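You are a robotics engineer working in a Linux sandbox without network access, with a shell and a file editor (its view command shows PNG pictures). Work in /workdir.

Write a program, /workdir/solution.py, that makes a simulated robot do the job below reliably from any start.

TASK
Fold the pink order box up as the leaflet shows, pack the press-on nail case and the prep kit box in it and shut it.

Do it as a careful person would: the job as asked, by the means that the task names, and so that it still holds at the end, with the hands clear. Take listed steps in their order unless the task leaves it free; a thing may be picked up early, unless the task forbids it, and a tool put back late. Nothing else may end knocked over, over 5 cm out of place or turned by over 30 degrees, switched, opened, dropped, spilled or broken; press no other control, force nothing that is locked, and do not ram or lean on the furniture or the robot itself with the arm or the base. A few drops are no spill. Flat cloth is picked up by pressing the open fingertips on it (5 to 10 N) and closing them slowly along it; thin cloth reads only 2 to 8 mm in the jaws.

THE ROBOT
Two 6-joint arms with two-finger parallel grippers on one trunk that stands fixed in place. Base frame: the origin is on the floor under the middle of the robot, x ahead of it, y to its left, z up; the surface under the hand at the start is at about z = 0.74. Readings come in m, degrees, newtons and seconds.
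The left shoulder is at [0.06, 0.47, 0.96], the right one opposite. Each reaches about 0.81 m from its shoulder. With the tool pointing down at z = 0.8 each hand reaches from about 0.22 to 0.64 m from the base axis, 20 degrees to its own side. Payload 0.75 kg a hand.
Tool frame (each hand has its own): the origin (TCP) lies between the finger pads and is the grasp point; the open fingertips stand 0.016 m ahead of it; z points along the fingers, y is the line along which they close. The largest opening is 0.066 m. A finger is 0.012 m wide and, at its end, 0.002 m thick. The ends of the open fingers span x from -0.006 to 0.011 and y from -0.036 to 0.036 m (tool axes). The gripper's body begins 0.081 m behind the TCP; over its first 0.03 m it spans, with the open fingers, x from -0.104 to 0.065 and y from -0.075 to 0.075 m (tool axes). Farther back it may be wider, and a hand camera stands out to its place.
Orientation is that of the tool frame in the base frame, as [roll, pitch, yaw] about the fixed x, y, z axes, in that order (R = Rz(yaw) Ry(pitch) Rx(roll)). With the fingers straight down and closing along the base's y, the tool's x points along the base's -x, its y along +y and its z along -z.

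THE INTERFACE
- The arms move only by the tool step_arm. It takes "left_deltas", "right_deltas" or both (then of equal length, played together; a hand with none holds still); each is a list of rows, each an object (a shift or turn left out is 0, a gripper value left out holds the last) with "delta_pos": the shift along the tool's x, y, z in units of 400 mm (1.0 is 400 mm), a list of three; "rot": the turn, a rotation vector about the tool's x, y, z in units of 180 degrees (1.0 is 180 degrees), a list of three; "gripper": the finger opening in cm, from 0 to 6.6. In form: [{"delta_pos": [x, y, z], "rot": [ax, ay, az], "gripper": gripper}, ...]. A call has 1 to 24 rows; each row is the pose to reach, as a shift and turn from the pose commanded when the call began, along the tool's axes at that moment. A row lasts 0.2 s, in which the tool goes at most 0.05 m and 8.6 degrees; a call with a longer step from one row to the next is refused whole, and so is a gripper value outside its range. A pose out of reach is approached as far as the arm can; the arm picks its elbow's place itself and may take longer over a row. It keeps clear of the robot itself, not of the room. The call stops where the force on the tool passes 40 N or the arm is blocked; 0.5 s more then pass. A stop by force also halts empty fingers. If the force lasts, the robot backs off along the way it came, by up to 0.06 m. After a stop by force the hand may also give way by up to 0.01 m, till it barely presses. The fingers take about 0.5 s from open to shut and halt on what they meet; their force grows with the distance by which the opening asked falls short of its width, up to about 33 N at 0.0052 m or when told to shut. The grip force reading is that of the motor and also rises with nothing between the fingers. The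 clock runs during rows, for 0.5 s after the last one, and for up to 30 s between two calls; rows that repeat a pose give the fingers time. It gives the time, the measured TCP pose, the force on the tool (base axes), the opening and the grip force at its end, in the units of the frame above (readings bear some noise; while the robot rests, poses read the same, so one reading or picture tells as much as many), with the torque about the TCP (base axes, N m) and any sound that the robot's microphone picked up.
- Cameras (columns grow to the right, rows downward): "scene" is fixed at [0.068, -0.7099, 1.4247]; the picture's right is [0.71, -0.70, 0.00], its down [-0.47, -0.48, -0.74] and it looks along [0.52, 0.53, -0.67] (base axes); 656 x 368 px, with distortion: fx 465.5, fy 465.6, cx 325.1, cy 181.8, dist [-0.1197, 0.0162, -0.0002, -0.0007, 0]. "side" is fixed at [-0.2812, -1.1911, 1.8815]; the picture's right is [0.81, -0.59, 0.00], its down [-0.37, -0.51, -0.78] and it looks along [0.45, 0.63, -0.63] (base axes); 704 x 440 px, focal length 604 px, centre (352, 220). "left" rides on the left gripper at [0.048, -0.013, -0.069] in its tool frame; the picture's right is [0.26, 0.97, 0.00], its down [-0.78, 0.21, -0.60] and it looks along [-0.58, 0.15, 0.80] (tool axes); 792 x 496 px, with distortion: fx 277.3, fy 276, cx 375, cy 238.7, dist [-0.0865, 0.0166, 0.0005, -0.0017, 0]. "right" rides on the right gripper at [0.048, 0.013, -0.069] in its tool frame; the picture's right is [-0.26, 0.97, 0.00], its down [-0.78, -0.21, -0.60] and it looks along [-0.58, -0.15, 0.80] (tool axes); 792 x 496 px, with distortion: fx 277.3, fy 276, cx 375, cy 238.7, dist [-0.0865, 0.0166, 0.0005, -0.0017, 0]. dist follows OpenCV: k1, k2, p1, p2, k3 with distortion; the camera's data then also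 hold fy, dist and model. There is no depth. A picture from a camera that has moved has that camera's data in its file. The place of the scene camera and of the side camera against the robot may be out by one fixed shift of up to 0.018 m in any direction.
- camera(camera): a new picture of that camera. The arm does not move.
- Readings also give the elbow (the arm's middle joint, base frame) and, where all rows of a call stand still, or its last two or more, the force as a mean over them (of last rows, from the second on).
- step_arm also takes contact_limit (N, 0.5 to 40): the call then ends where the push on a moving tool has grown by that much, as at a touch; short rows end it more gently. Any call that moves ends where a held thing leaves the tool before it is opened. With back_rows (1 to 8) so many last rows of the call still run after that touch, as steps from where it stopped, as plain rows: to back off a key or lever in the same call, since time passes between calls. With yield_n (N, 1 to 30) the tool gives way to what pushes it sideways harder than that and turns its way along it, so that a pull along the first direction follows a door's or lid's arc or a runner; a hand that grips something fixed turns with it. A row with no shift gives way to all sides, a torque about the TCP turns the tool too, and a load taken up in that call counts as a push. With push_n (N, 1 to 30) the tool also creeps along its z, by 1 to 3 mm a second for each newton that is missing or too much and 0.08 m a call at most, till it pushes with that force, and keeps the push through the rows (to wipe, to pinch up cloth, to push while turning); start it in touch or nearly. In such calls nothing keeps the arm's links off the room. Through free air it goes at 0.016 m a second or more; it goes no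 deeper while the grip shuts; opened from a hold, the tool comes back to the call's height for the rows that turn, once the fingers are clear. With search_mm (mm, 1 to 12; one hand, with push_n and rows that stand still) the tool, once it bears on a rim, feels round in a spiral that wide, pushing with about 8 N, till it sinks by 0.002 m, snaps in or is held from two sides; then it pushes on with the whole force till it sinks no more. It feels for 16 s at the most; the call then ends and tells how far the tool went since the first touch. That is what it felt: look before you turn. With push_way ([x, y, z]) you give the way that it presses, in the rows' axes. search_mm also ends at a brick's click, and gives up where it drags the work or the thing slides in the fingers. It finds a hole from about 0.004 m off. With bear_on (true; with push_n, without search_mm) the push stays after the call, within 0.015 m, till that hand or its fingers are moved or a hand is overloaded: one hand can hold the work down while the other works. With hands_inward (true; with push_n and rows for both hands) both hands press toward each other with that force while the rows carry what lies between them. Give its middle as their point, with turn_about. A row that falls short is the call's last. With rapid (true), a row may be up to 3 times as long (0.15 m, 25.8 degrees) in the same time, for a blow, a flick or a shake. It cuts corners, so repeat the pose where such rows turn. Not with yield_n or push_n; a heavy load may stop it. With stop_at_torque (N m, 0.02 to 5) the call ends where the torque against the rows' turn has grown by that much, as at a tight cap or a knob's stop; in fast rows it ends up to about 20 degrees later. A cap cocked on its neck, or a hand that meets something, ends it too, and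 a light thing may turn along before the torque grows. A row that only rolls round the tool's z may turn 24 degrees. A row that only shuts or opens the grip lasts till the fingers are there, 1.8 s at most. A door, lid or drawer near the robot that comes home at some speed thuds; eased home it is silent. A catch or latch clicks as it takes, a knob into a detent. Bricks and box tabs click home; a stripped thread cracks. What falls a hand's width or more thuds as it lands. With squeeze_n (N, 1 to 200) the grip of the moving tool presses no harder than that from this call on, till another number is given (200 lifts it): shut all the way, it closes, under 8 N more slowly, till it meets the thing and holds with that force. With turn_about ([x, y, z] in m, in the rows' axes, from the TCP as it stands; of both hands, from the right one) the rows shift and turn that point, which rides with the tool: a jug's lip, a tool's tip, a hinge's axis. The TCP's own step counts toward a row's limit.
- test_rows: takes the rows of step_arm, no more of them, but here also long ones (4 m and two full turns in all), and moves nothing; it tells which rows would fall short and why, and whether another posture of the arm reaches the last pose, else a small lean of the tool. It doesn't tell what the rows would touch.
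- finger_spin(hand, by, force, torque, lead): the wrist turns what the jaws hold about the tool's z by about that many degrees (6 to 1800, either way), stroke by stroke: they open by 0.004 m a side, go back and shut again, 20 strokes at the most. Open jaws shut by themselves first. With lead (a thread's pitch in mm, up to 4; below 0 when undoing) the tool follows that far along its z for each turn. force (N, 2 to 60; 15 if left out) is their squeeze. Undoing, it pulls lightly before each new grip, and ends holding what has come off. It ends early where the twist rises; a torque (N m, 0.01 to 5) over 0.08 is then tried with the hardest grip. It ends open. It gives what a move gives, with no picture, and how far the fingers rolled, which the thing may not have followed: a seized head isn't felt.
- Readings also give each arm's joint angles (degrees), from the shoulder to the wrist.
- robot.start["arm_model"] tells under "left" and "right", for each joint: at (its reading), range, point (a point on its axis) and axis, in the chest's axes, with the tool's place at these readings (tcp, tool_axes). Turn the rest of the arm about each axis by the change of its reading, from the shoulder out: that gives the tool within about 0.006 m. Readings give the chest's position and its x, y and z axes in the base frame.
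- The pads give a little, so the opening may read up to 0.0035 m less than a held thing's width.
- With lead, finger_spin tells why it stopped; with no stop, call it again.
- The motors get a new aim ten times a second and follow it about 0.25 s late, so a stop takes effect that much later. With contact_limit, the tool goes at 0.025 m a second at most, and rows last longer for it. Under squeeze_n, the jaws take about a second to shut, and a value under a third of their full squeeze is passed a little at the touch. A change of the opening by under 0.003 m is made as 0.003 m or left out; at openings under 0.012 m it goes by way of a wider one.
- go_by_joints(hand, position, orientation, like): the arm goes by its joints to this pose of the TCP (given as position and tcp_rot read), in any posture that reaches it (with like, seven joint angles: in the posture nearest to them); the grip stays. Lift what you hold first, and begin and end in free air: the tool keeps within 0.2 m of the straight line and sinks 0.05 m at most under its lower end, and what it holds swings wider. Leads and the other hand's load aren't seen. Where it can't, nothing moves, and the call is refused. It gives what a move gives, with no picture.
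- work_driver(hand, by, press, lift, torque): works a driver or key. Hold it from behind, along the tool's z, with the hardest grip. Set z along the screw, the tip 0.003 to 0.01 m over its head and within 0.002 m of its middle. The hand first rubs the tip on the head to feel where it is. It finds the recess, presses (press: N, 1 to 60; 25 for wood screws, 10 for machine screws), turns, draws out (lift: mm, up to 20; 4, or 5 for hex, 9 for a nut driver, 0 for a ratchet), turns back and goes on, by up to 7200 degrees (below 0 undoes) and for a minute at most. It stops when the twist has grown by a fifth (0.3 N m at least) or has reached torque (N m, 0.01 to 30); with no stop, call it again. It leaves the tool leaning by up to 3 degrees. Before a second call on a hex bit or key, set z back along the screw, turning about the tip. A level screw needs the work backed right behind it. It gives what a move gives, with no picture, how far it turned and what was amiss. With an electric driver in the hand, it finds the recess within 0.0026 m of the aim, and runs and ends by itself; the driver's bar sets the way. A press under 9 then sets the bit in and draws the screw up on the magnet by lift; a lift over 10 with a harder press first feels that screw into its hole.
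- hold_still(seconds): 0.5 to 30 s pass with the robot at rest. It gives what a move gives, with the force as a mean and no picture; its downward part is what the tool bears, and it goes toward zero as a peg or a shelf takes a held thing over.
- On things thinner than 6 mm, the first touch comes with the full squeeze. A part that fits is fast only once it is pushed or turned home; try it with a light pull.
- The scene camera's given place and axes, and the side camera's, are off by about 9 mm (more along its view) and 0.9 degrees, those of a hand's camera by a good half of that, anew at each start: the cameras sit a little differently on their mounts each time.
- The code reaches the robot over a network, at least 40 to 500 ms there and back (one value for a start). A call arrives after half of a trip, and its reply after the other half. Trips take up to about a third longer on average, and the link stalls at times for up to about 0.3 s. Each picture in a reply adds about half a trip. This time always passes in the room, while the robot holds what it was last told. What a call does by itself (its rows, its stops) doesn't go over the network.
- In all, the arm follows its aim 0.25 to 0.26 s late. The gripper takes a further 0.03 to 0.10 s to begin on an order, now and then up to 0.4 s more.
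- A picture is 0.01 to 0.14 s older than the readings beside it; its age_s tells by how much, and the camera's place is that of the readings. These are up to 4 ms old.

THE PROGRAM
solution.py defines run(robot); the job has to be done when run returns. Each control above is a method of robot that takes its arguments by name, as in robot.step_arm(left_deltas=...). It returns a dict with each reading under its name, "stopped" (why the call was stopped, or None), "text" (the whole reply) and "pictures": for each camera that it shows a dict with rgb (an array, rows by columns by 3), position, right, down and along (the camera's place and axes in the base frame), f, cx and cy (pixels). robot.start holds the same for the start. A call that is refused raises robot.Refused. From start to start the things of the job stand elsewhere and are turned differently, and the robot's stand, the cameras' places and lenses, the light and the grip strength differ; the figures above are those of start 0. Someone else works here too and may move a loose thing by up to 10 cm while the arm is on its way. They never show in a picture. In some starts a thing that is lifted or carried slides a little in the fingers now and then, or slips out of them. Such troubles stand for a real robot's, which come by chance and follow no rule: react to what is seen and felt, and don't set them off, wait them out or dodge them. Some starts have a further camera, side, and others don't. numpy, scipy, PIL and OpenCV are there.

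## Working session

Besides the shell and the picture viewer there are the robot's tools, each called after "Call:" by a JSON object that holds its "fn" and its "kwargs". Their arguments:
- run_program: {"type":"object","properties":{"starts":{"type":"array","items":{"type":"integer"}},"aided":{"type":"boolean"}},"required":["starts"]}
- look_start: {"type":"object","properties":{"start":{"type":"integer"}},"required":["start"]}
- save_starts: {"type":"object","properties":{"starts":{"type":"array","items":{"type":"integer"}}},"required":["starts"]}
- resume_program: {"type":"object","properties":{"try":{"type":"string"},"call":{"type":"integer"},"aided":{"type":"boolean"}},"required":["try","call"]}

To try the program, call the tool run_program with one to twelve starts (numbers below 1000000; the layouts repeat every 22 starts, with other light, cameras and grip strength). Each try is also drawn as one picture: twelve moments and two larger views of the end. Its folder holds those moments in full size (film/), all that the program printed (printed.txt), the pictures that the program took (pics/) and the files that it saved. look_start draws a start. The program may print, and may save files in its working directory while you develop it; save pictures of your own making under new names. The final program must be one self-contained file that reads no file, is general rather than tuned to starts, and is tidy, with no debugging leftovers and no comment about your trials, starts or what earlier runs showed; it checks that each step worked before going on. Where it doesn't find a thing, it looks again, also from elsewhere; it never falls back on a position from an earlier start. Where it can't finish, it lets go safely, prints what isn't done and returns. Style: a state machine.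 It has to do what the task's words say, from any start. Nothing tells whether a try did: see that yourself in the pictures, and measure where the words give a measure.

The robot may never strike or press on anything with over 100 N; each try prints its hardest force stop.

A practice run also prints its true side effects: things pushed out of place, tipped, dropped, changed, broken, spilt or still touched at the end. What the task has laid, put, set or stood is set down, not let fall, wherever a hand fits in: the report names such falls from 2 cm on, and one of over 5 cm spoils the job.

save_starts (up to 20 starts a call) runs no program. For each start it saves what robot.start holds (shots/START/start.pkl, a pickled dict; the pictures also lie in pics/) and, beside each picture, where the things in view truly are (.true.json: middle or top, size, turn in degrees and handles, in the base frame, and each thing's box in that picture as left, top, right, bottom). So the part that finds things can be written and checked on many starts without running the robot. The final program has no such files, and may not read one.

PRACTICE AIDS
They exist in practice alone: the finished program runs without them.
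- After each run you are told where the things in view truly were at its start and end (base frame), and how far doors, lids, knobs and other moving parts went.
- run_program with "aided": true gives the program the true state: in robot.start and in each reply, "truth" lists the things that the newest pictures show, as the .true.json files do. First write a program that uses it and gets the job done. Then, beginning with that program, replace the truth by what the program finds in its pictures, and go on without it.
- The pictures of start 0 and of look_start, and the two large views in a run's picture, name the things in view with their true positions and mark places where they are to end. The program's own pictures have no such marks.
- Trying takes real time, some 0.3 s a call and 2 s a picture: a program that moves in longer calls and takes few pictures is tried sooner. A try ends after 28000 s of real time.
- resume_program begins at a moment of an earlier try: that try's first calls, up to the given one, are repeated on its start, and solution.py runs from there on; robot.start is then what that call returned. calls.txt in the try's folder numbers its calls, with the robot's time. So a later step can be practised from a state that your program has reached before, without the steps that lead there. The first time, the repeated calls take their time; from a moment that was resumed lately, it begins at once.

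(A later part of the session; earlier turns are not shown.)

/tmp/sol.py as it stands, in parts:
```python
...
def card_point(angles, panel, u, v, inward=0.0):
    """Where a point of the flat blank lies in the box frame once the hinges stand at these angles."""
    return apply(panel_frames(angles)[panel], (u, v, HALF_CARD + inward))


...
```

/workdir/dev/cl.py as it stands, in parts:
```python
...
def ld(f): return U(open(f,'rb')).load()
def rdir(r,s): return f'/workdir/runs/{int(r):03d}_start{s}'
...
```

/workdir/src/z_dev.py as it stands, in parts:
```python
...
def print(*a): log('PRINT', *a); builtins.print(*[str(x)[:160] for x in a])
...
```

View /workdir/runs/057_start3/film.png

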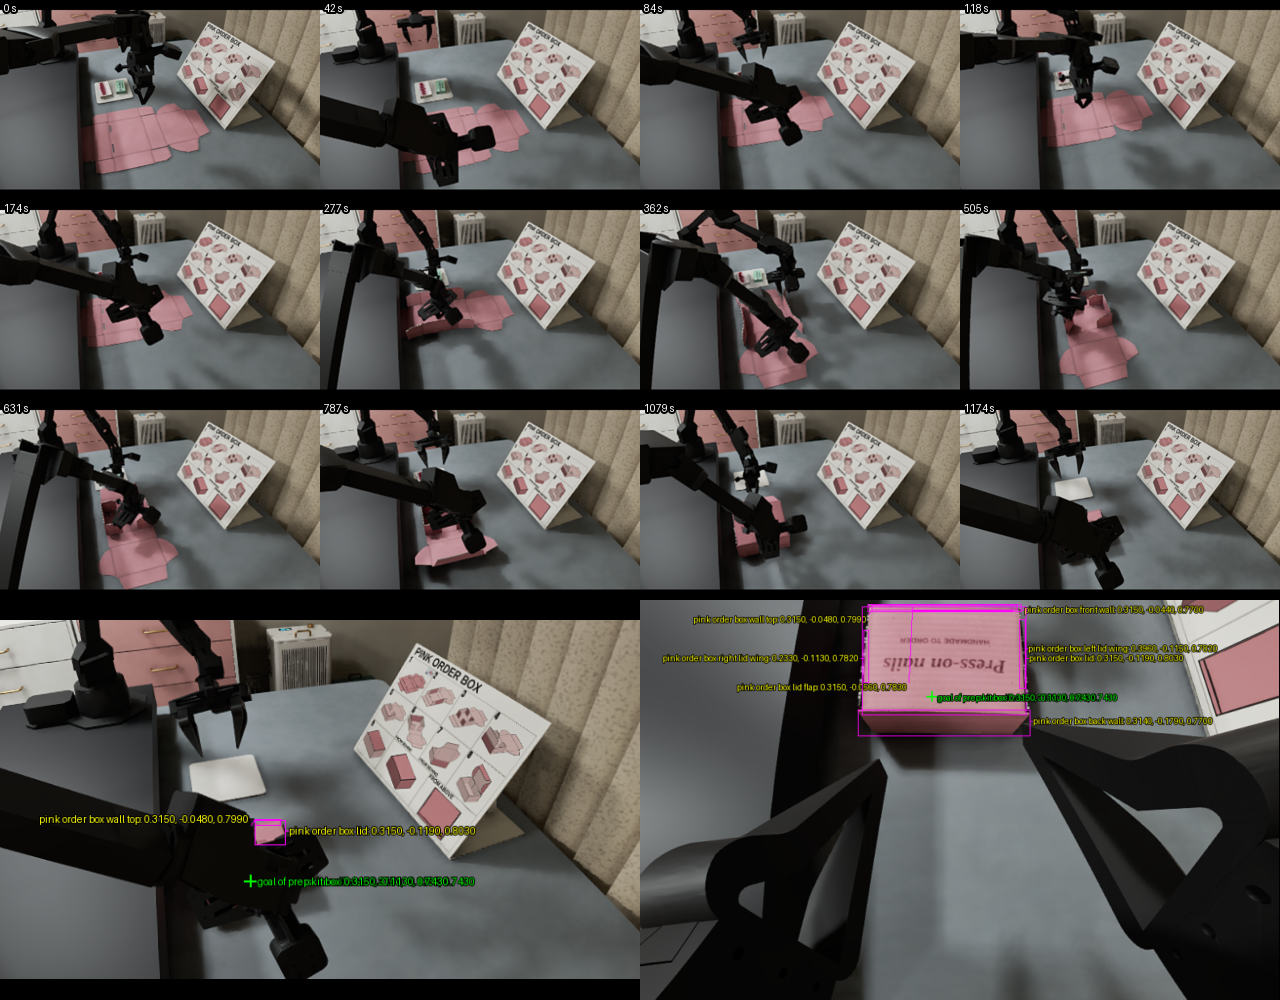

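```bash
cd /workdir/dev; python3 cl.py 56 3 188 212; echo; python3 cl.py 56 12 161 185; echo; python3 cl.py 56 16 211 234 | tail -12;  echo; python3 cl.py 56 0 223 247 | tail -12; echo; python3 cl.py 56 7 205 229 | tail -12
```

```text
189 hold_down1053/press873 B350,-23,-90 L(-152,1,168.0) e(-0,-2,-2) w66 R(104,4,26.4) e(-2,2,1) w0 fw=39 wt=44 ls=89 rs=88 lfe=85 rfe=87 lbe=85 rbe=84
190 hold_down1053/press874 B350,-23,-90 R(107,2,4.9) e(0,-0,-0) w0 
191 reach1032              B350,-23,-90 L(-154,1,114.6) e(1,-2,61) w66 
192 reach1032              B350,-23,-90 L(-155,2,55.1) e(0,-0,1) w66 
193                        B350,-23,-90 L(-51,3,64.0) e(-1,1,-1) w66 fw=87 wt=55 iw=2 lfe=89 rfe=89
194                        B350,-23,-90 L(-46,3,56.3) e(-0,1,-1) w60 fw=90 wt=68 iw=4 lfe=92 rfe=91
195                        B350,-23,-90 L(-44,4,50.3) e(1,2,1) w53 wt=82 iw=8
196                        B350,-23,-90 L(-44,5,38.0) e(1,3,4) w47 wt=98 iw=21
197                        B350,-23,-90 L(-49,5,7.2) e(0,3,1) w39 iw=50
198                        B350,-23,-90 L(-54,5,4.4) e(0,3,-1) w27 iw=64
199                        B349,-23,-89 L(-55,6,4.4) e(-0,2,-1) w27 
200                        B349,-23,-89 L(-57,6,5.7) e(1,2,-0) w22 wt=82 iw=86
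201                        B349,-23,-90 L(-63,5,4.7) e(-0,2,-1) w8 wt=71 iw=109
202 wait760                B349,-23,-90 
203                        B349,-23,-90 L(-65,3,15.7) e(-3,-0,-4) w25 
204 pinch1041              B349,-23,-89 L(-63,3,17.6) e(-1,-1,-2) w8 
205                        B349,-23,-89 L(-64,3,15.0) e(-1,-1,2) w8 wt=77 iw=103
206                        B349,-23,-89 L(-63,3,18.4) e(-1,-1,-0) w8 wt=80 iw=100 bw=2
207 let_go1047             B349,-23,-89 L(-62,4,18.3) e(-0,0,-1) w30 bw=-0
208 let_go1048             B349,-23,-89 L(-63,4,74.3) e(-1,-0,-4) w30 
209 look1090/retire1063    B349,-22,-89 R(107,1,23.2) e(-0,0,-2) w0 
210 look1090/retire1063    B349,-22,-89 L(-142,3,169.1) e(6,-4,-1) w66 R(152,-1,171.0) e(-0,-1,1) w66 
211 look1090/retire1063    B349,-22,-89 L(-148,6,171.9) e(-0,-1,2) w66 

162 hold_down1053/press873 B351,-20,-90 L(-150,0,171.4) e(0,-1,1) w66 R(103,1,25.5) e(-1,1,1) w0 fw=40 wt=46 ls=89 rs=87 lfe=85 rfe=86 lbe=84 rbe=81
163 hold_down1053/press874 B351,-20,-90 R(105,1,4.7) e(1,1,-0) w0 
164 reach1032              B351,-20,-90 L(-157,2,115.4) e(0,-1,62) w66 
165 reach1032              B351,-20,-90 L(-156,3,55.5) e(1,1,2) w66 
166                        B351,-20,-90 L(-53,1,64.5) e(-1,-0,-0) w66 fw=85 wt=56 bw=2 lfe=89 rfe=89
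167                        B351,-20,-90 L(-48,2,56.3) e(0,0,-1) w60 fw=90 wt=67 iw=4 bw=-0 rfe=94
168                        B351,-20,-90 L(-46,2,50.9) e(1,1,2) w53 wt=82 iw=8
169                        B351,-20,-90 L(-45,3,38.9) e(2,1,5) w47 wt=98 iw=22 rs=90 rfe=93
170                        B351,-20,-90 L(-48,4,9.2) e(3,2,4) w40 iw=49 rfe=91
171                        B351,-21,-91 L(-56,3,6.3) e(1,3,1) w28 wt=89 iw=74 rfe=90
172                        B351,-21,-91 L(-56,3,5.8) e(1,2,0) w28 
173                        B350,-21,-90 L(-57,4,7.1) e(3,1,1) w21 R(104,1,4.7) e(1,-0,-0) w0 wt=81 iw=87
174                        B350,-21,-91 L(-63,3,6.1) e(2,1,0) w8 wt=71 iw=109
175 wait760                B350,-21,-91 
176                        B350,-21,-91 L(-68,0,15.2) e(-3,-1,-4) w25 
177 pinch1041              B349,-19,-90 L(-63,1,16.6) e(0,-3,-3) w8 R(105,0,4.8) e(0,-2,0) w0 
178                        B349,-19,-90 L(-63,1,14.6) e(0,-3,2) w8 
179                        B349,-19,-90 L(-63,1,17.9) e(0,-3,-1) w8 
180 let_go1047             B349,-19,-90 L(-65,3,17.6) e(-1,-0,-1) w30 
181 let_go1048             B349,-19,-90 L(-64,5,74.6) e(-1,1,-4) w30 
182 look1090/retire1063    B349,-19,-90 L(-64,5,75.5) e(-0,1,-3) w30 R(104,0,22.2) e(-1,-2,-3) w0 
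183 look1090/retire1063    B349,-19,-90 L(-143,3,170.3) e(7,-1,0) w66 R(151,1,171.6) e(1,-1,2) w66 
184 look1090/retire1063    B349,-19,-90 L(-149,5,172.6) e(1,1,3) w66 

222                        B343,-27,-90 L(-55,2,5.4) e(4,-0,-0) w24 R(103,1,5.3) e(-2,-0,1) w0 wt=88 iw=76
223                        B343,-27,-90 L(-63,3,5.0) e(1,-0,-0) w8 wt=71 iw=109
224 wait760                B343,-27,-90 
225                        B343,-27,-90 L(-69,1,10.2) e(-5,-2,-9) w25 
226 pinch1041              B342,-25,-90 L(-62,0,12.8) e(-1,-4,-7) w8 R(104,1,5.6) e(-2,-1,1) w0 
227                        B341,-25,-90 L(-62,1,9.7) e(-1,-4,-3) w8 wt=74 iw=106
228                        B341,-25,-90 L(-62,1,11.7) e(-1,-4,-7) w8 
229 let_go1047             B341,-25,-90 L(-65,3,11.7) e(-3,-2,-7) w30 iw=104
230 let_go1048             B341,-25,-90 L(-66,4,70.0) e(-4,-1,-8) w30 
231 look1090/retire1063    B342,-25,-90 R(106,1,21.5) e(-0,-1,-3) w0 
232 look1090/retire1063    B342,-25,-90 L(-141,1,167.0) e(7,-4,-3) w66 R(151,2,172.6) e(-1,0,3) w66 
233 look1090/retire1063    B342,-25,-90 L(-148,4,170.2) e(0,-0,0) w66 

235                        B353,-16,-89 L(-56,2,5.5) e(1,3,-0) w22 wt=82 iw=85
236                        B353,-16,-89 L(-62,2,5.3) e(-0,3,-0) w8 wt=71 iw=109
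237 wait760                B353,-16,-89 
238                        B353,-16,-89 L(-63,0,17.6) e(-1,1,-2) w25 
239 pinch1041              B353,-16,-89 L(-63,-0,17.9) e(-1,1,-2) w8 
240                        B353,-16,-89 L(-63,-0,17.8) e(-1,1,5) w8 wt=72
241                        B353,-16,-89 L(-62,0,19.6) e(-0,1,1) w8 
242 let_go1047             B353,-16,-89 L(-62,1,19.3) e(0,2,1) w30 wt=75 iw=104
243 let_go1048             B353,-16,-89 L(-63,0,74.9) e(-1,1,-4) w30 
244 look1090/retire1063    B354,-15,-89 R(108,-2,21.2) e(1,-1,-3) w0 
245 look1090/retire1063    B354,-15,-89 L(-141,-3,168.2) e(6,-2,-2) w66 R(154,-4,170.4) e(2,-1,0) w66 
246 look1090/retire1063    B354,-15,-89 L(-148,0,171.2) e(-1,0,1) w66 

217                        B355,-19,-89 L(-56,3,5.9) e(2,2,0) w23 wt=86 iw=79
218                        B355,-19,-89 L(-62,3,5.4) e(-0,2,-0) w8 wt=71 iw=109
219 wait760                B355,-19,-89 
220                        B355,-19,-89 L(-65,1,14.5) e(-3,0,-5) w25 
221 pinch1041              B354,-18,-89 L(-62,2,15.9) e(-1,-0,-4) w8 R(110,-0,4.5) e(2,-1,-0) w0 
222                        B354,-18,-89 L(-63,2,14.4) e(-1,0,2) w8 wt=77 iw=103
223                        B354,-18,-89 L(-62,2,15.5) e(-1,-0,-3) w8 
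224 let_go1047             B354,-18,-89 L(-62,2,16.3) e(-1,-0,-2) w30 
225 let_go1048             B354,-18,-89 L(-61,3,74.8) e(-0,1,-4) w30 
226 look1090/retire1063    B355,-17,-89 L(-60,2,75.6) e(-0,1,-3) w30 R(109,-0,21.3) e(1,-0,-3) w0 
227 look1090/retire1063    B355,-17,-89 L(-139,-1,169.5) e(8,-4,-1) w66 R(153,-2,170.4) e(-0,-1,0) w66 
228 look1090/retire1063    B355,-17,-89 L(-145,1,173.3) e(2,-1,3) w66 
```

```bash
cd /workdir; grep -l click runs/*/printed.txt runs/*/log.txt runs/*/calls.txt 2>/dev/null | head -40; for s in 16 0 7 12; do grep -n "click" runs/056_start$s/log.txt | cut -c1-200; done; cd dev; python3 cl.py 56 0 248 256;  python3 cl.py 56 16 235 243; python3 cl.py 56 7 230 238; python3 cl.py 56 12 186 194
```

```text
runs/040_start16/printed.txt
runs/041_start16/printed.txt
runs/056_start0/log.txt
runs/056_start12/log.txt
runs/056_start16/log.txt
runs/056_start3/log.txt
runs/056_start7/log.txt
60:[246 780] ODD back_wall1427 {'heard': 'click, click'}
62:[259 836] ODD back_wall1427 {'heard': 'click, click'}
60:[241 843] ODD back_wall1427 {'heard': 'click, click'}
74:[278 871] ODD shut1526/turn_by_front1398/grip_front1391/reach1032/travel867 {'stopped': 'stopped in row 9 (left hand): the force on the tool passed its limit at 48 N (the readings are from after th
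249 ip_front1391/reach1032 B354,-15,-89 L(-64,-1,102.1) e(-2,-2,81) w35 R(154,-4,170.4) e(2,-1,0) w66 fw=90 wt=76 iw=103 ls=90 rs=90 lfe=90 rfe=90 lbe=84 rbe=83
250 ip_front1391/reach1032 B354,-15,-89 L(-62,3,23.5) e(1,2,2) w35 
251 ip_front1392/pinch1041 B354,-16,-89 L(-63,3,22.8) e(0,2,1) w8 
252                        B352,-16,-90 L(-63,3,67.0) e(1,0,-4) w8 
253 reach1032              B352,-16,-90 R(321,9,46.4) e(-4,0,1) w60 
254 reach1032              B352,-16,-90 
255                        B352,-16,-90 R(266,8,46.4) e(-4,1,1) w60 
256                        B354,-18,-90 L(-62,2,25.1) e(3,2,4) w8 R(259,8,56.5) e(-2,3,2) w60 lid=4
236 ip_front1391/reach1032 B342,-25,-90 L(-67,-2,98.2) e(-4,-3,77) w35 R(151,2,172.6) e(-1,0,3) w66 fw=90 wt=76 iw=103 ls=90 rs=90 lfe=90 rfe=90 lbe=85 rbe=85
237 ip_front1391/reach1032 B342,-25,-90 L(-64,-0,20.6) e(-1,-1,-1) w35 
238 ip_front1392/pinch1041 B342,-24,-90 
239                        B338,-22,-90 L(-62,1,60.6) e(-3,-3,-11) w8 
240 reach1032              B338,-22,-90 R(324,5,45.4) e(-4,2,-0) w60 
241 reach1032              B338,-22,-90 
242                        B338,-22,-90 R(269,3,46.0) e(-5,0,0) w60 
243                        B340,-24,-90 L(-62,1,20.2) e(-1,-2,-1) w8 R(261,2,54.8) e(-4,1,1) w60 lid=5
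231 ip_front1391/reach1032 B355,-17,-89 L(-64,-1,102.8) e(-2,-2,81) w35 R(153,-2,170.4) e(-0,-1,0) w66 fw=90 wt=78 iw=101 ls=90 rs=90 lfe=90 rfe=90 lbe=84 rbe=83
232 ip_front1391/reach1032 B355,-17,-89 L(-60,2,24.5) e(2,2,3) w35 
233 ip_front1392/pinch1041 B355,-20,-89 L(-63,2,24.0) e(2,1,2) w9 
234                        B354,-18,-89 L(-63,2,66.5) e(-0,1,-5) w9 
235 reach1032              B354,-17,-89 R(323,-0,47.2) e(-3,-0,1) w60 
236 reach1032              B354,-17,-89 
237                        B354,-17,-89 R(268,0,47.4) e(-4,-0,1) w60 
238                        B355,-18,-89 L(-63,2,23.7) e(0,1,2) w8 R(260,0,56.6) e(-3,1,2) w60 lid=5
187 ip_front1391/reach1032 B349,-19,-90 L(-66,-2,102.2) e(-3,-3,81) w35 R(151,1,171.6) e(1,-1,2) w66 fw=90 wt=70 iw=109 ls=90 rs=90 lfe=90 rfe=90 lbe=84 rbe=81
188 ip_front1391/reach1032 B349,-19,-90 L(-62,2,22.6) e(0,2,1) w35 
189 ip_front1392/pinch1041 B349,-19,-91 L(-62,1,22.3) e(-0,2,1) w8 
190                        B345,-19,-91 L(-63,2,68.2) e(-1,-1,-3) w8 
191 reach1032              B346,-19,-91 R(323,5,48.7) e(-3,0,3) w60 
192 reach1032              B346,-19,-91 
193                        B346,-19,-91 R(270,5,46.3) e(-2,0,0) w60 
194                        B347,-20,-91 L(-63,1,22.1) e(0,0,1) w8 R(261,4,56.0) e(-2,0,2) w60 lid=4
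```

```bash
cd /workdir; grep -n -B14 -A4 click runs/040_start16/printed.txt | cut -c1-230 | head -60; echo ======; grep -n -B10 -A4 click runs/041_start16/printed.txt | cut -c1-230 | head -50; cd dev; python3 - <<'E'
from cl import *
for s,(a,b) in {0:(256,261),16:(243,248),7:(238,243),12:(194,198),3:(203,208)}.items():
    C=ld(rdir(56,s)+'/calls.pkl')
    for c in C:
        if a<=c['n']<=b:
            A=c['box'][1]; r=c['rep']
            print(s,c['n'],c['where'][1:3],'fw %.1f wt %.1f iw %.1f'%(A['front wall'],A['wall top'],A['inner wall']),r['left_contact_force'],r['left_gripper_width'],r['left_grasp_force'],r.get('heard'))
E
```

```text
1-shut [-64.2   1.6  17.1] [ 2.3 -3.4  5.6] 0.0085 21.0 90.0/70.3/109.8/nan/nan []
2-wait [-64.2   1.6  17.1] [ 1.8 -4.2  6.1] 0.0085 21.1 90.0/70.3/109.8/nan/nan []
3-10 [-64.2   1.7  17.2] [-2.8  7.2 14.8] 0.0085 20.5 90.0/70.9/109.2/nan/nan []
4-18 [-64.3   1.8  16.5] [ 4.7 -6.1 23.4] 0.0085 21.0 89.9/76.6/103.7/nan/nan []
5:20 [-64.3   1.6  14. ] [-0.5  0.5 25.3] 0.0085 21.4 90.0/80.6/99.8/nan/nan ['heard: click, click']
6-20 [-64.3   1.5  14. ] [-1.2  3.  27.3] 0.0085 21.3 90.0/80.6/99.8/nan/nan []
7-8N [-63.3   2.2  16.7] [ 0.6  0.2 -3.5] 0.0087 9.3 89.7/80.6/99.8/nan/nan []
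8-10 [-65.3   0.8  12.3] [ 3.5 -6.5 10.8] 0.009 7.3 89.7/80.6/99.8/nan/nan []
9-15 [-66.6  -1.1   4.1] [  6.9 -11.4  16.9] 0.0092 8.6 89.7/80.9/99.5/nan/nan []
======
1:90/80/100 click, click ['heard']
2:ckpt clicked 190 t 572.8
3--6.9 z1.1 4.6 z3.5| -0/0/-0 -0/0/-0 -0/0/-0 -0/0/-0 rest -0/0/-0 box[-2, 1, 2] y180.0
4-ckpt lifted 198 t 592.8
5-box[-2, 1, 2] y180.0 t0 fw=90 iw=100 lbe=84 ls=90 rbe=84 rs=90 wt=80
0 256 [] fw 90.0 wt 77.2 iw 103.2 [0.7, -1.6, 1.9] 0.0081 33.0 None
0 257 [] fw 90.0 wt 77.5 iw 102.9 [0.7, -0.8, 13.5] 0.0081 33.7 None
0 258 ['pinch1041'] fw 90.0 wt 78.2 iw 102.1 [-0.5, 1.5, 10.3] 0.0081 32.9 None
0 259 [] fw 89.9 wt 79.6 iw 100.8 [-1.0, 0.2, 11.1] 0.0081 33.0 click, click
0 260 [] fw 90.3 wt 79.6 iw 100.8 [-1.9, 2.3, 10.9] 0.0081 33.3 None
0 261 ['wait760'] fw 90.4 wt 79.6 iw 100.8 [-1.2, 2.3, 10.4] 0.0081 33.3 None
16 243 [] fw 90.1 wt 77.5 iw 102.9 [0.9, -2.9, 9.2] 0.0085 20.4 None
16 244 [] fw 90.1 wt 77.7 iw 102.7 [-0.1, -1.8, 16.3] 0.0085 20.7 None
16 245 ['pinch1041'] fw 90.0 wt 78.3 iw 102.0 [2.8, -4.0, 14.9] 0.0085 20.5 None
16 246 [] fw 90.3 wt 79.5 iw 100.9 [1.3, -3.9, 12.4] 0.0085 21.3 click, click
16 247 [] fw 90.4 wt 79.5 iw 100.8 [1.6, -2.3, 14.6] 0.0085 21.0 None
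16 248 ['wait760'] fw 90.4 wt 79.5 iw 100.8 [2.2, -2.2, 13.6] 0.0085 20.7 None
7 238 [] fw 89.9 wt 78.6 iw 101.8 [-1.2, 2.0, 6.4] 0.0084 23.0 None
7 239 [] fw 89.9 wt 78.7 iw 101.7 [1.5, -0.9, 14.2] 0.0084 23.4 None
7 240 ['pinch1041'] fw 90.0 wt 79.2 iw 101.1 [2.3, -1.0, 12.6] 0.0086 22.8 None
7 241 [] fw 90.3 wt 79.6 iw 100.8 [3.7, -2.5, 13.0] 0.0086 22.8 click, click
7 242 [] fw 90.3 wt 79.6 iw 100.7 [1.6, -2.4, 12.5] 0.0086 23.0 None
7 243 ['wait760'] fw 90.3 wt 79.6 iw 100.7 [1.6, -0.8, 12.2] 0.0086 22.7 None
12 194 [] fw 90.0 wt 70.7 iw 109.4 [1.9, -2.6, 5.9] 0.0083 33.4 None
12 195 [] fw 90.0 wt 70.7 iw 109.4 [-0.8, 2.5, 13.0] 0.0083 33.4 None
12 196 ['pinch1041'] fw 90.0 wt 71.5 iw 108.6 [0.0, 3.6, 12.9] 0.0083 33.2 None
12 197 [] fw 89.9 wt 72.4 iw 107.8 [-0.9, -0.5, 13.9] 0.0083 33.0 None
12 198 [] fw 90.0 wt 72.5 iw 107.7 [-1.0, 2.9, 13.0] 0.0083 32.9 None
3 203 [] fw 89.8 wt 69.6 iw 108.9 [0.1, -0.7, -4.7] 0.0246 0.0 None
3 204 ['pinch1041'] fw 90.0 wt 70.6 iw 109.5 [-0.9, -0.5, 0.3] 0.0083 25.5 None
3 205 [] fw 89.9 wt 77.0 iw 103.4 [1.9, -3.4, 25.5] 0.0083 26.1 None
3 206 [] fw 89.7 wt 80.1 iw 100.3 [-2.7, 2.9, 0.4] 0.0084 26.1 click, click
3 207 ['let_go1047'] fw 89.6 wt 79.9 iw 99.2 [1.4, -2.0, -3.1] 0.0304 0.1 None
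3 208 ['let_go1048'] fw 89.6 wt 79.9 iw 99.2 [-0.4, 0.0, -3.8] 0.0304 0.0 None
```

```bash
cd /workdir; grep -v SIGHT runs/056_start10/log.txt | cut -c1-220 | sed -n 10,48p; cd dev; python3 cl.py 56 10 126 138
```

```text
[13 35] FIND board (325.6 147.9 -179.0) true (326.4 145.1 0.9)
[13 35] FIND prep kit box (360.7 150.7 176.0) true (362.4 145.7 -4.1)
[13 35] FIND nail case (289.2 144.2 4.0) true (288.4 144.5 3.9)
[16 44] STEP CLEAR_TABLE 2 real 64
[19 49] FIND board (327.2 289.5 -177.0) true (328.2 287.2 2.9)
[19 49] FIND prep kit box (362.4 293.3 -2.0) true (364.2 288.7 -2.1)
[19 49] FIND nail case (291.2 283.2 6.0) true (290.3 284.6 5.9)
[19 49] STEP FETCH_BLANK 1 real 72
[29 76] STEP FETCH_BLANK 2 real 129
[44 133] STEP SIDES 1 real 229
[62 210] LOOK true (322.4 7.8 -1.2) rs=86 rfe=-9 rbe=-9 | err (-0.9 -1.1 -0.7)  sup 747 1.2s 
[62 210] STEP SIDES 2 real 332
[73 258] LOOK true (322.4 10.8 -1.2) rs=89 rfe=-20 rbe=-20 | err (-0.6 -1.3 -0.5)  sup 760 1.2s 
[73 258] STEP SIDES 3 real 401
[90 323] LOOK true (323.4 8.8 -2.2) ls=90 rs=89 lfe=-22 rfe=-20 lbe=-22 rbe=-20 | err (-0.2 -0.8 0.1)  sup 690 0.7s 
[90 323] STEP SIDES 4 real 502
[100 348] LOOK true (349.8 -18.9 -89.2) ls=89 rs=88 lfe=-22 rfe=-20 lbe=-22 rbe=-20 | err (-0.3 -0.2 -0.6) iw-6 f+3 sup 670 0.6s 
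[100 348] STEP EARS 1 real 539
[126 429] LOOK true (348.8 -17.9 -89.2) ls=90 rs=88 lfe=84 rfe=85 lbe=-22 rbe=-20 | err (-0.7 0.1 -0.2) iw-4 f+3 sup 653 0.8s 
[126 429] STEP EARS 2 real 679
[132 450] PRINT Setback while trying to fold the ears in: the right hand holds 12.5 mm
[132 450] SETBACK at  true (347.0 -25.0 -90.0) ls=89 rs=88 lfe=84 rfe=85 lbe=-22 rbe=-20
[136 457] STEP EARS 3 real 718
[141 469] LOOK true (369.7 -6.6 -95.2) ls=89 rs=88 lfe=84 rfe=85 lbe=-15 rbe=-20 | err (-0.7 0.5 -0.6) iw-4 f+4 sup 662 0.8s 
[167 552] LOOK true (371.7 -7.5 -95.2) ls=90 rs=90 lfe=84 rfe=85 lbe=85 rbe=84 | err (-0.6 -0.1 -0.5) iw-4 f+3 sup 639 1.2s 
[167 552] STEP EARS 4 real 864
[167 552] STEP FRONT_WALL 1 real 864
[186 609] LOOK true (371.7 -7.5 -95.2) wt=4 iw=7 ls=90 rs=90 lfe=84 rfe=85 lbe=85 rbe=84 | err (-0.1 -0.1 -0.5) iw+5 f+3 sup 640 1.1s 
[186 609] STEP FRONT_WALL 2 real 947
[199 650] LOOK true (371.7 -8.5 -95.2) fw=39 wt=31 iw=10 ls=88 rs=88 lfe=85 rfe=86 lbe=85 rbe=84 | err (-0.3 0.4 -0.5) wt-12 iw+8 f+3 sup 509 1.0s 
[199 650] STEP FRONT_WALL 3 real 1008
[199 650] STEP INNER_WALL 1 real 1008
[209 682] ODD inner_wall1379 {'stopped': 'stopped in row 3 (left hand): the held thing left the tool; the commanded pose is now the measured one'}
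[211 685] ODD inner_wall1379 {'stopped': 'stopped in row 3 (left hand): the held thing left the tool; the commanded pose is now the measured one'}
[225 710] LOOK true (368.7 -7.6 -94.2) fw=52 wt=53 iw=64 ls=90 rs=90 lfe=87 rfe=87 lbe=85 rbe=84 | err (-0.0 -0.5 -0.4) wt-30 iw+27 f+3 lfe+8 rfe+7 sup 454 1.6s 
[225 710] STEP INNER_WALL 2 real 1117
[240 749] PRINT Setback while trying to fold the inner wall down and lock it: the left hand holds 24.8 mm
[240 749] SETBACK at  true (360.0 -12.0 -93.0) fw=89 wt=41 iw=120 bw=6 ls=90 rs=90 lfe=90 rfe=90 lbe=85 rbe=84
[244 755] STEP INNER_WALL 3 real 1201
127 hold_down1053/press873 B346,-25,-90 L(-154,1,27.4) e(2,0,2) w18 R(151,-3,171.1) e(0,-1,1) w66 ls=90 rs=88 lfe=84 rfe=85 lbe=-22 rbe=-20
128 hold_down1053/press874 B347,-25,-90 L(-155,-2,6.1) e(1,-2,1) w0 
129 fold_ear1324/reach1032 B347,-25,-90 R(110,29,132.0) e(7,-72,99) w30 
130 fold_ear1324/reach1032 B347,-25,-90 R(103,103,66.8) e(-1,1,34) w30 
131 fold_ear1324/reach1032 B347,-25,-90 R(104,102,31.8) e(-0,0,-1) w30 
132 fold_ear1326/pinch1041 B347,-25,-90 R(104,102,31.3) e(-0,0,-2) w12 
133 let_go1047             B351,-24,-89 L(-154,-3,7.0) e(0,1,1) w0 R(106,96,31.3) e(-1,-0,-2) w5 ls=85 lbe=-11
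134 let_go1048             B369,-13,-96 L(-160,-41,61.8) e(0,-0,-1) w0 ls=89 lbe=-6
135 let_go1047             B368,-14,-96 R(105,92,31.3) e(0,-0,-0) w14 lbe=-13
136 let_go1048             B367,-14,-96 R(98,92,80.7) e(1,-1,-10) w14 lbe=-15
137 retire1063             B367,-14,-96 L(-136,-32,170.8) e(1,0,1) w66 R(113,22,129.4) e(-46,32,-41) w66 
138 retire1063             B367,-14,-96 R(161,-7,170.0) e(-1,-1,0) w66 
```

```bash
cd /workdir/dev; python3 cl.py 56 10 167 222 | cut -c1-170; python3 cl.py 56 10 226 241 | cut -c1-170
```

```text
168 hold_down1053/press873 B369,-15,-96 L(-151,-19,170.3) e(-0,-0,0) w66 R(32,-0,24.0) e(-0,0,-1) w8 ls=90 rs=90 lfe=84 rfe=85 lbe=85 rbe=84
169 hold_down1053/press874 B369,-15,-96 R(34,-1,4.3) e(1,-0,-0) w0 
170 lift_edge1217/bite1205 B369,-15,-96 L(-179,-2,144.3) e(5,-3,126) w30 
171 lift_edge1217/bite1205 B369,-15,-96 L(-180,1,20.6) e(3,-1,2) w30 
172 lift_edge1217/bite1206 B369,-15,-96 L(-177,4,4.7) e(3,2,4) w31 
173 lift_edge1217/bite1208 B369,-15,-96 L(-169,3,6.0) e(1,2,2) w32 
174 lift_edge1225          B369,-15,-96 L(-153,3,58.8) e(-10,2,-16) w31 fw=14 wt=15 iw=14
175 lift_edge1225          B369,-15,-96 L(-138,-2,74.1) e(6,-3,-1) w30 fw=1 wt=-0 iw=-0
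176 lift_edge1226          B369,-15,-96 L(-161,-0,73.6) e(1,-1,-2) w30 
177                        B369,-15,-96 L(-165,6,39.2) e(-24,4,-29) w32 wt=13 iw=13
178                        B369,-15,-96 L(-146,5,68.8) e(-4,4,0) w31 fw=8 wt=21 iw=26
179                        B369,-15,-96 L(-9,2,68.4) e(1,2,2) w30 fw=0 wt=4 iw=7
180 wait760                B369,-15,-96 
181                        B369,-15,-96 L(-138,-3,88.2) e(2,-4,-2) w30 
182 look1090/retire1063    B369,-15,-96 L(-139,-3,88.7) e(1,-4,-2) w30 R(32,-0,20.1) e(-0,-0,-4) w0 
183 look1090/retire1063    B369,-15,-96 L(-149,-18,169.9) e(1,-1,-0) w66 R(149,10,169.8) e(-0,0,-0) w66 
184 look1090/retire1063    B369,-15,-96 
187 hold_down1053/press873 B369,-15,-96 R(32,-0,24.0) e(-1,0,-0) w0 
188 hold_down1053/press874 B369,-15,-96 R(33,-0,4.2) e(0,0,-0) w0 
189 reach1032              B369,-15,-96 L(-184,2,108.1) e(2,-0,72) w30 
190 reach1032              B369,-15,-96 L(-185,1,36.5) e(2,-1,0) w30 
191                        B369,-15,-96 L(-141,0,65.4) e(0,-1,-3) w30 fw=21 wt=14 iw=16
192                        B369,-15,-96 L(-7,3,72.0) e(2,3,5) w30 fw=90 wt=68 iw=27 ls=88 rs=88 lfe=90 rfe=90
193 wait760                B369,-16,-96 
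194                        B369,-16,-96 L(-141,-1,87.2) e(-1,-2,-3) w30 fw=39 wt=31 iw=10 lfe=85 rfe=86
195 look1090/retire1063    B369,-16,-96 L(-141,-2,86.9) e(-1,-3,-3) w30 R(33,-2,18.7) e(1,-1,-6) w0 
196 look1090/retire1063    B369,-16,-96 L(-150,-17,171.1) e(0,0,1) w66 R(148,10,170.4) e(-0,0,0) w66 
197 look1090/retire1063    B369,-16,-96 L(-149,-17,171.6) e(1,-0,2) w66 
200 hold_down1053/press873 B369,-16,-96 R(103,-1,25.6) e(-2,-1,1) w0 
201 hold_down1053/press874 B369,-16,-96 R(104,-1,4.7) e(-0,-0,-0) w0 
202 reach1032              B369,-16,-96 L(-155,1,113.7) e(1,-1,60) w66 
203 reach1032              B369,-16,-96 L(-155,5,55.3) e(2,3,2) w66 
204                        B369,-16,-96 L(-51,1,65.4) e(0,-0,1) w66 fw=88 wt=44 iw=13 bw=3 lfe=89 rfe=89
205                        B369,-16,-96 L(-48,1,55.0) e(-1,0,-2) w60 fw=90 wt=58 iw=17 bw=-0
206                        B369,-16,-96 L(-46,2,52.1) e(0,1,3) w53 wt=68 iw=22
207                        B369,-16,-96 L(-45,3,38.8) e(1,2,5) w47 wt=94 iw=26
208                        B369,-16,-96 L(-48,3,8.8) e(2,2,3) w40 wt=98 iw=48
209                        B369,-16,-96 L(-54,2,5.1) e(2,2,-1) w28 fw=89 wt=89 iw=72
210                        B369,-16,-96 
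211                        B369,-17,-96 L(-60,1,5.6) e(0,0,-0) w21 wt=76 iw=93
212                        B369,-17,-96 
213                        B369,-17,-97 L(-63,1,5.2) e(1,1,-0) w8 wt=70 iw=111
214 wait760                B369,-17,-97 
215                        B369,-17,-96 L(-64,1,17.0) e(1,0,-3) w26 wt=73 iw=100 bw=6
216 pinch1041              B368,-16,-96 L(-62,0,17.2) e(2,-2,-2) w9 wt=70 iw=110
217                        B365,-15,-95 L(-63,1,4.4) e(-0,-5,-8) w8 R(105,0,4.6) e(-0,-2,-0) w0 bw=-0
218                        B365,-15,-95 L(-63,1,9.5) e(-0,-5,-9) w8 bw=2
219 let_go1047             B365,-15,-95 L(-61,2,15.0) e(2,-4,-4) w30 iw=98
220 let_go1048             B365,-15,-95 L(-62,4,74.1) e(1,-2,-5) w30 fw=55 wt=53 iw=64 bw=-0 lfe=88 rfe=88
221 look1090/retire1063    B366,-15,-95 R(105,0,23.2) e(-0,-0,-2) w0 fw=52
222 look1090/retire1063    B366,-15,-95 L(-133,-15,163.6) e(16,-4,-6) w66 R(151,11,170.4) e(0,0,0) w66 
226 hold_down1053/press873 B366,-15,-95 L(-149,-11,171.0) e(0,-0,1) w66 R(103,-1,28.3) e(-2,-0,4) w0 fw=52 wt=53 iw=64 ls=90 rs=90 lfe=87 rfe=87 lbe=85 rbe=84
227 hold_down1053/press874 B366,-15,-95 R(105,-2,4.7) e(-0,-1,0) w0 
228 reach1032              B366,-15,-95 L(-155,-0,81.9) e(1,-1,28) w66 
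229 reach1032              B366,-15,-95 L(-155,1,54.5) e(1,1,1) w66 
230                        B366,-15,-95 L(-52,1,65.3) e(-1,2,1) w66 fw=80 bw=4 lfe=89 rfe=89
231                        B366,-15,-95 L(-50,1,52.3) e(-3,1,-5) w60 fw=78 bw=2
232                        B366,-15,-95 L(-48,1,50.1) e(-2,1,1) w54 fw=76 bw=4
233                        B366,-15,-95 L(-48,1,36.0) e(-1,1,2) w48 fw=84 wt=57 iw=74 bw=0
234                        B366,-15,-95 L(-50,2,7.7) e(-0,2,2) w41 fw=87 wt=66 iw=81
235                        B365,-15,-95 L(-53,2,5.2) e(3,1,-0) w30 wt=60 iw=97
236                        B364,-15,-95 L(-55,2,5.5) e(5,0,-0) w26 R(104,-1,4.6) e(-0,-2,0) w0 wt=44 iw=116
237                        B363,-14,-94 L(-55,2,5.0) e(8,-2,-1) w25 R(104,-2,4.7) e(-1,-2,0) w0 wt=42 iw=118
238 wait760                B362,-14,-94 L(-55,2,4.9) e(8,-3,-1) w24 wt=38 iw=122
239                        B361,-12,-93 L(-54,2,16.1) e(7,-5,-3) w26 R(105,-3,5.0) e(-2,-3,0) w0 wt=46 iw=114 bw=5
240 pinch1041              B360,-12,-93 L(-54,3,16.9) e(7,-5,-3) w25 wt=41 iw=120
241 let_go1047             B360,-13,-94 L(-54,3,16.5) e(1,0,-0) w37 wt=55 iw=99
```

```bash
cd /workdir/dev; python3 - <<'E'
from cl import *
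for s,(a,b) in {10:(211,220),3:(200,208),12:(173,181),0:(235,243),16:(222,230),7:(217,225)}.items():
    C=ld(rdir(56,s)+'/calls.pkl'); print('start',s)
    for c in C:
        if a<=c['n']<=b:
            A=c['box'][1]; r=c['rep']; p=card_point(A,'inner wall',-189,0)
            print(' ',c['n'],'fw %.1f wt %.1f iw %.1f'%(A['front wall'],A['wall top'],A['inner wall']),'ears %.1f %.1f'%(A['left front ear'],A['right front ear']),'tab %.2f %.2f'%(p[0],p[2]),'Fz',r['left_contact_force'][2],r['left_gripper_width'],r['left_grasp_force'],r.get('heard') or '')
E
grep -n -i "slot" /workdir/dev/*.py | head
```

```text
start 10
  211 fw 89.1 wt 76.5 iw 93.4 ears 89.6 89.6 tab -49.90 2.19 Fz -1.0 0.0213 0.9 
  212 fw 89.1 wt 76.5 iw 93.4 ears 89.6 89.6 tab -49.90 2.19 Fz -2.9 0.021 1.0 
  213 fw 90.0 wt 69.5 iw 110.6 ears 89.6 89.6 tab -60.53 1.80 Fz -0.2 0.008 33.1 
  214 fw 90.0 wt 69.5 iw 110.6 ears 89.6 89.6 tab -60.53 1.80 Fz 0.3 0.008 33.0 
  215 fw 89.3 wt 72.6 iw 100.1 ears 89.6 89.6 tab -52.86 2.10 Fz -5.0 0.026 3.0 
  216 fw 90.0 wt 70.1 iw 110.0 ears 89.6 89.6 tab -60.50 1.73 Fz 0.2 0.0088 33.0 
  217 fw 90.0 wt 70.9 iw 109.2 ears 89.6 89.6 tab -60.47 1.64 Fz 14.5 0.0083 32.9 
  218 fw 90.0 wt 69.5 iw 110.6 ears 89.6 89.6 tab -60.53 1.80 Fz -1.2 0.0083 32.9 
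  219 fw 89.0 wt 69.0 iw 97.9 ears 89.6 89.6 tab -47.18 3.72 Fz -4.7 0.0305 1.2 
  220 fw 54.7 wt 52.9 iw 64.5 ears 87.5 87.5 tab -39.41 62.14 Fz -3.6 0.0302 0.0 
start 3
  200 fw 88.9 wt 81.6 iw 85.6 ears 89.6 89.6 tab -47.08 2.26 Fz 1.3 0.0215 5.0 
  201 fw 90.0 wt 70.9 iw 109.2 ears 89.6 89.6 tab -60.47 1.64 Fz -0.4 0.0085 11.6 
  202 fw 89.9 wt 71.0 iw 109.1 ears 89.6 89.6 tab -60.47 1.64 Fz -0.3 0.0085 12.2 
  203 fw 89.8 wt 69.6 iw 108.9 ears 89.6 89.6 tab -58.89 1.83 Fz -4.7 0.0246 0.0 
  204 fw 90.0 wt 70.6 iw 109.5 ears 89.6 89.6 tab -60.48 1.68 Fz 0.3 0.0083 25.5 
  205 fw 89.9 wt 77.0 iw 103.4 ears 89.6 89.6 tab -60.58 0.97 Fz 25.5 0.0083 26.1 
  206 fw 89.7 wt 80.1 iw 100.3 ears 89.6 89.6 tab -60.51 0.64 Fz 0.4 0.0084 26.1 click, click
  207 fw 89.6 wt 79.9 iw 99.2 ears 89.6 89.6 tab -59.18 0.68 Fz -3.1 0.0304 0.1 
  208 fw 89.6 wt 79.9 iw 99.2 ears 89.6 89.6 tab -59.18 0.68 Fz -3.8 0.0304 0.0 
start 12
  173 fw 88.9 wt 80.9 iw 86.6 ears 89.6 89.6 tab -47.40 2.27 Fz 0.2 0.0211 4.3 
  174 fw 89.9 wt 71.1 iw 109.1 ears 89.6 89.6 tab -60.57 1.63 Fz 0.1 0.0083 21.5 
  175 fw 89.9 wt 71.1 iw 109.0 ears 89.6 89.6 tab -60.46 1.63 Fz -0.4 0.0083 21.2 
  176 fw 89.8 wt 69.6 iw 108.8 ears 89.6 89.6 tab -58.78 1.84 Fz -3.5 0.0253 0.1 
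  177 fw 90.0 wt 70.0 iw 110.1 ears 89.6 89.6 tab -60.51 1.74 Fz -1.2 0.0081 33.0 
  178 fw 90.0 wt 71.5 iw 108.6 ears 89.6 89.6 tab -60.45 1.58 Fz 26.1 0.0083 32.9 
  179 fw 89.9 wt 70.9 iw 109.2 ears 89.6 89.6 tab -60.47 1.65 Fz -0.4 0.0083 32.9 
  180 fw 89.8 wt 69.6 iw 108.8 ears 89.6 89.6 tab -58.78 1.84 Fz -3.1 0.0302 0.0 
  181 fw 89.8 wt 69.6 iw 108.8 ears 89.6 89.6 tab -58.78 1.84 Fz -4.1 0.0302 0.1 
start 0
  235 fw 88.9 wt 82.2 iw 84.7 ears 89.6 89.6 tab -46.77 2.27 Fz -0.1 0.0215 11.9 
  236 fw 90.0 wt 70.7 iw 109.4 ears 89.6 89.6 tab -60.48 1.66 Fz 0.2 0.0081 23.1 
  237 fw 90.0 wt 70.8 iw 109.3 ears 89.6 89.6 tab -60.48 1.65 Fz 0.8 0.0081 23.4 
  238 fw 89.9 wt 69.5 iw 109.0 ears 89.6 89.6 tab -58.89 1.83 Fz -3.9 0.0252 0.1 
  239 fw 90.0 wt 70.5 iw 109.6 ears 89.6 89.6 tab -60.49 1.69 Fz -0.4 0.0081 32.7 
  240 fw 90.0 wt 72.1 iw 108.1 ears 89.6 89.6 tab -60.53 1.51 Fz 30.9 0.0081 33.0 
  241 fw 89.9 wt 72.7 iw 107.5 ears 89.6 89.6 tab -60.51 1.45 Fz 0.5 0.0081 33.3 
  242 fw 89.7 wt 75.2 iw 103.8 ears 89.6 89.6 tab -59.20 1.21 Fz -2.1 0.0303 0.0 
  243 fw 89.7 wt 75.7 iw 103.4 ears 89.6 89.6 tab -59.28 1.15 Fz -4.7 0.0303 0.0 
start 16
  222 fw 88.9 wt 87.8 iw 76.4 ears 89.6 89.6 tab -44.04 2.36 Fz 0.0 0.0239 10.7 
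  223 fw 90.0 wt 70.7 iw 109.4 ears 89.6 89.6 tab -60.48 1.66 Fz -0.6 0.0085 21.1 
  224 fw 90.0 wt 70.8 iw 109.3 ears 89.6 89.6 tab -60.48 1.65 Fz 0.9 0.0085 21.3 
  225 fw 89.8 wt 69.6 iw 108.8 ears 89.6 89.6 tab -58.78 1.84 Fz -3.9 0.0253 0.0 
  226 fw 90.0 wt 70.0 iw 110.0 ears 89.6 89.6 tab -60.40 1.74 Fz -0.6 0.0085 21.6 
  227 fw 89.9 wt 74.0 iw 106.3 ears 89.6 89.6 tab -60.57 1.31 Fz 19.3 0.0085 20.8 
  228 fw 89.8 wt 74.8 iw 105.4 ears 89.6 89.6 tab -60.44 1.23 Fz 0.1 0.0085 20.8 
  229 fw 89.7 wt 75.5 iw 103.5 ears 89.6 89.6 tab -59.19 1.18 Fz -4.4 0.0304 0.1 
  230 fw 89.7 wt 75.8 iw 103.2 ears 89.6 89.6 tab -59.18 1.14 Fz -4.5 0.0304 0.2 
start 7
  217 fw 88.9 wt 86.1 iw 78.9 ears 89.6 89.6 tab -44.84 2.33 Fz -0.4 0.0231 12.8 
  218 fw 90.0 wt 70.7 iw 109.4 ears 89.6 89.6 tab -60.48 1.66 Fz -3.4 0.0084 19.5 
  219 fw 90.0 wt 70.8 iw 109.3 ears 89.6 89.6 tab -60.48 1.65 Fz -2.5 0.0084 19.0 
  220 fw 89.8 wt 69.6 iw 108.8 ears 89.6 89.6 tab -58.78 1.84 Fz -3.7 0.0253 0.0 
  221 fw 90.0 wt 70.9 iw 109.2 ears 89.6 89.6 tab -60.47 1.64 Fz 0.0 0.0084 23.0 
  222 fw 89.9 wt 77.1 iw 103.3 ears 89.6 89.6 tab -60.58 0.96 Fz 23.3 0.0084 22.8 
  223 fw 89.7 wt 77.8 iw 102.5 ears 89.6 89.6 tab -60.46 0.90 Fz -0.3 0.0084 23.1 
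  224 fw 89.6 wt 77.9 iw 101.3 ears 89.6 89.6 tab -59.33 0.91 Fz -3.4 0.0304 0.1 
  225 fw 89.6 wt 77.9 iw 101.3 ears 89.6 89.6 tab -59.33 0.91 Fz -4.6 0.0304 0.1 
```

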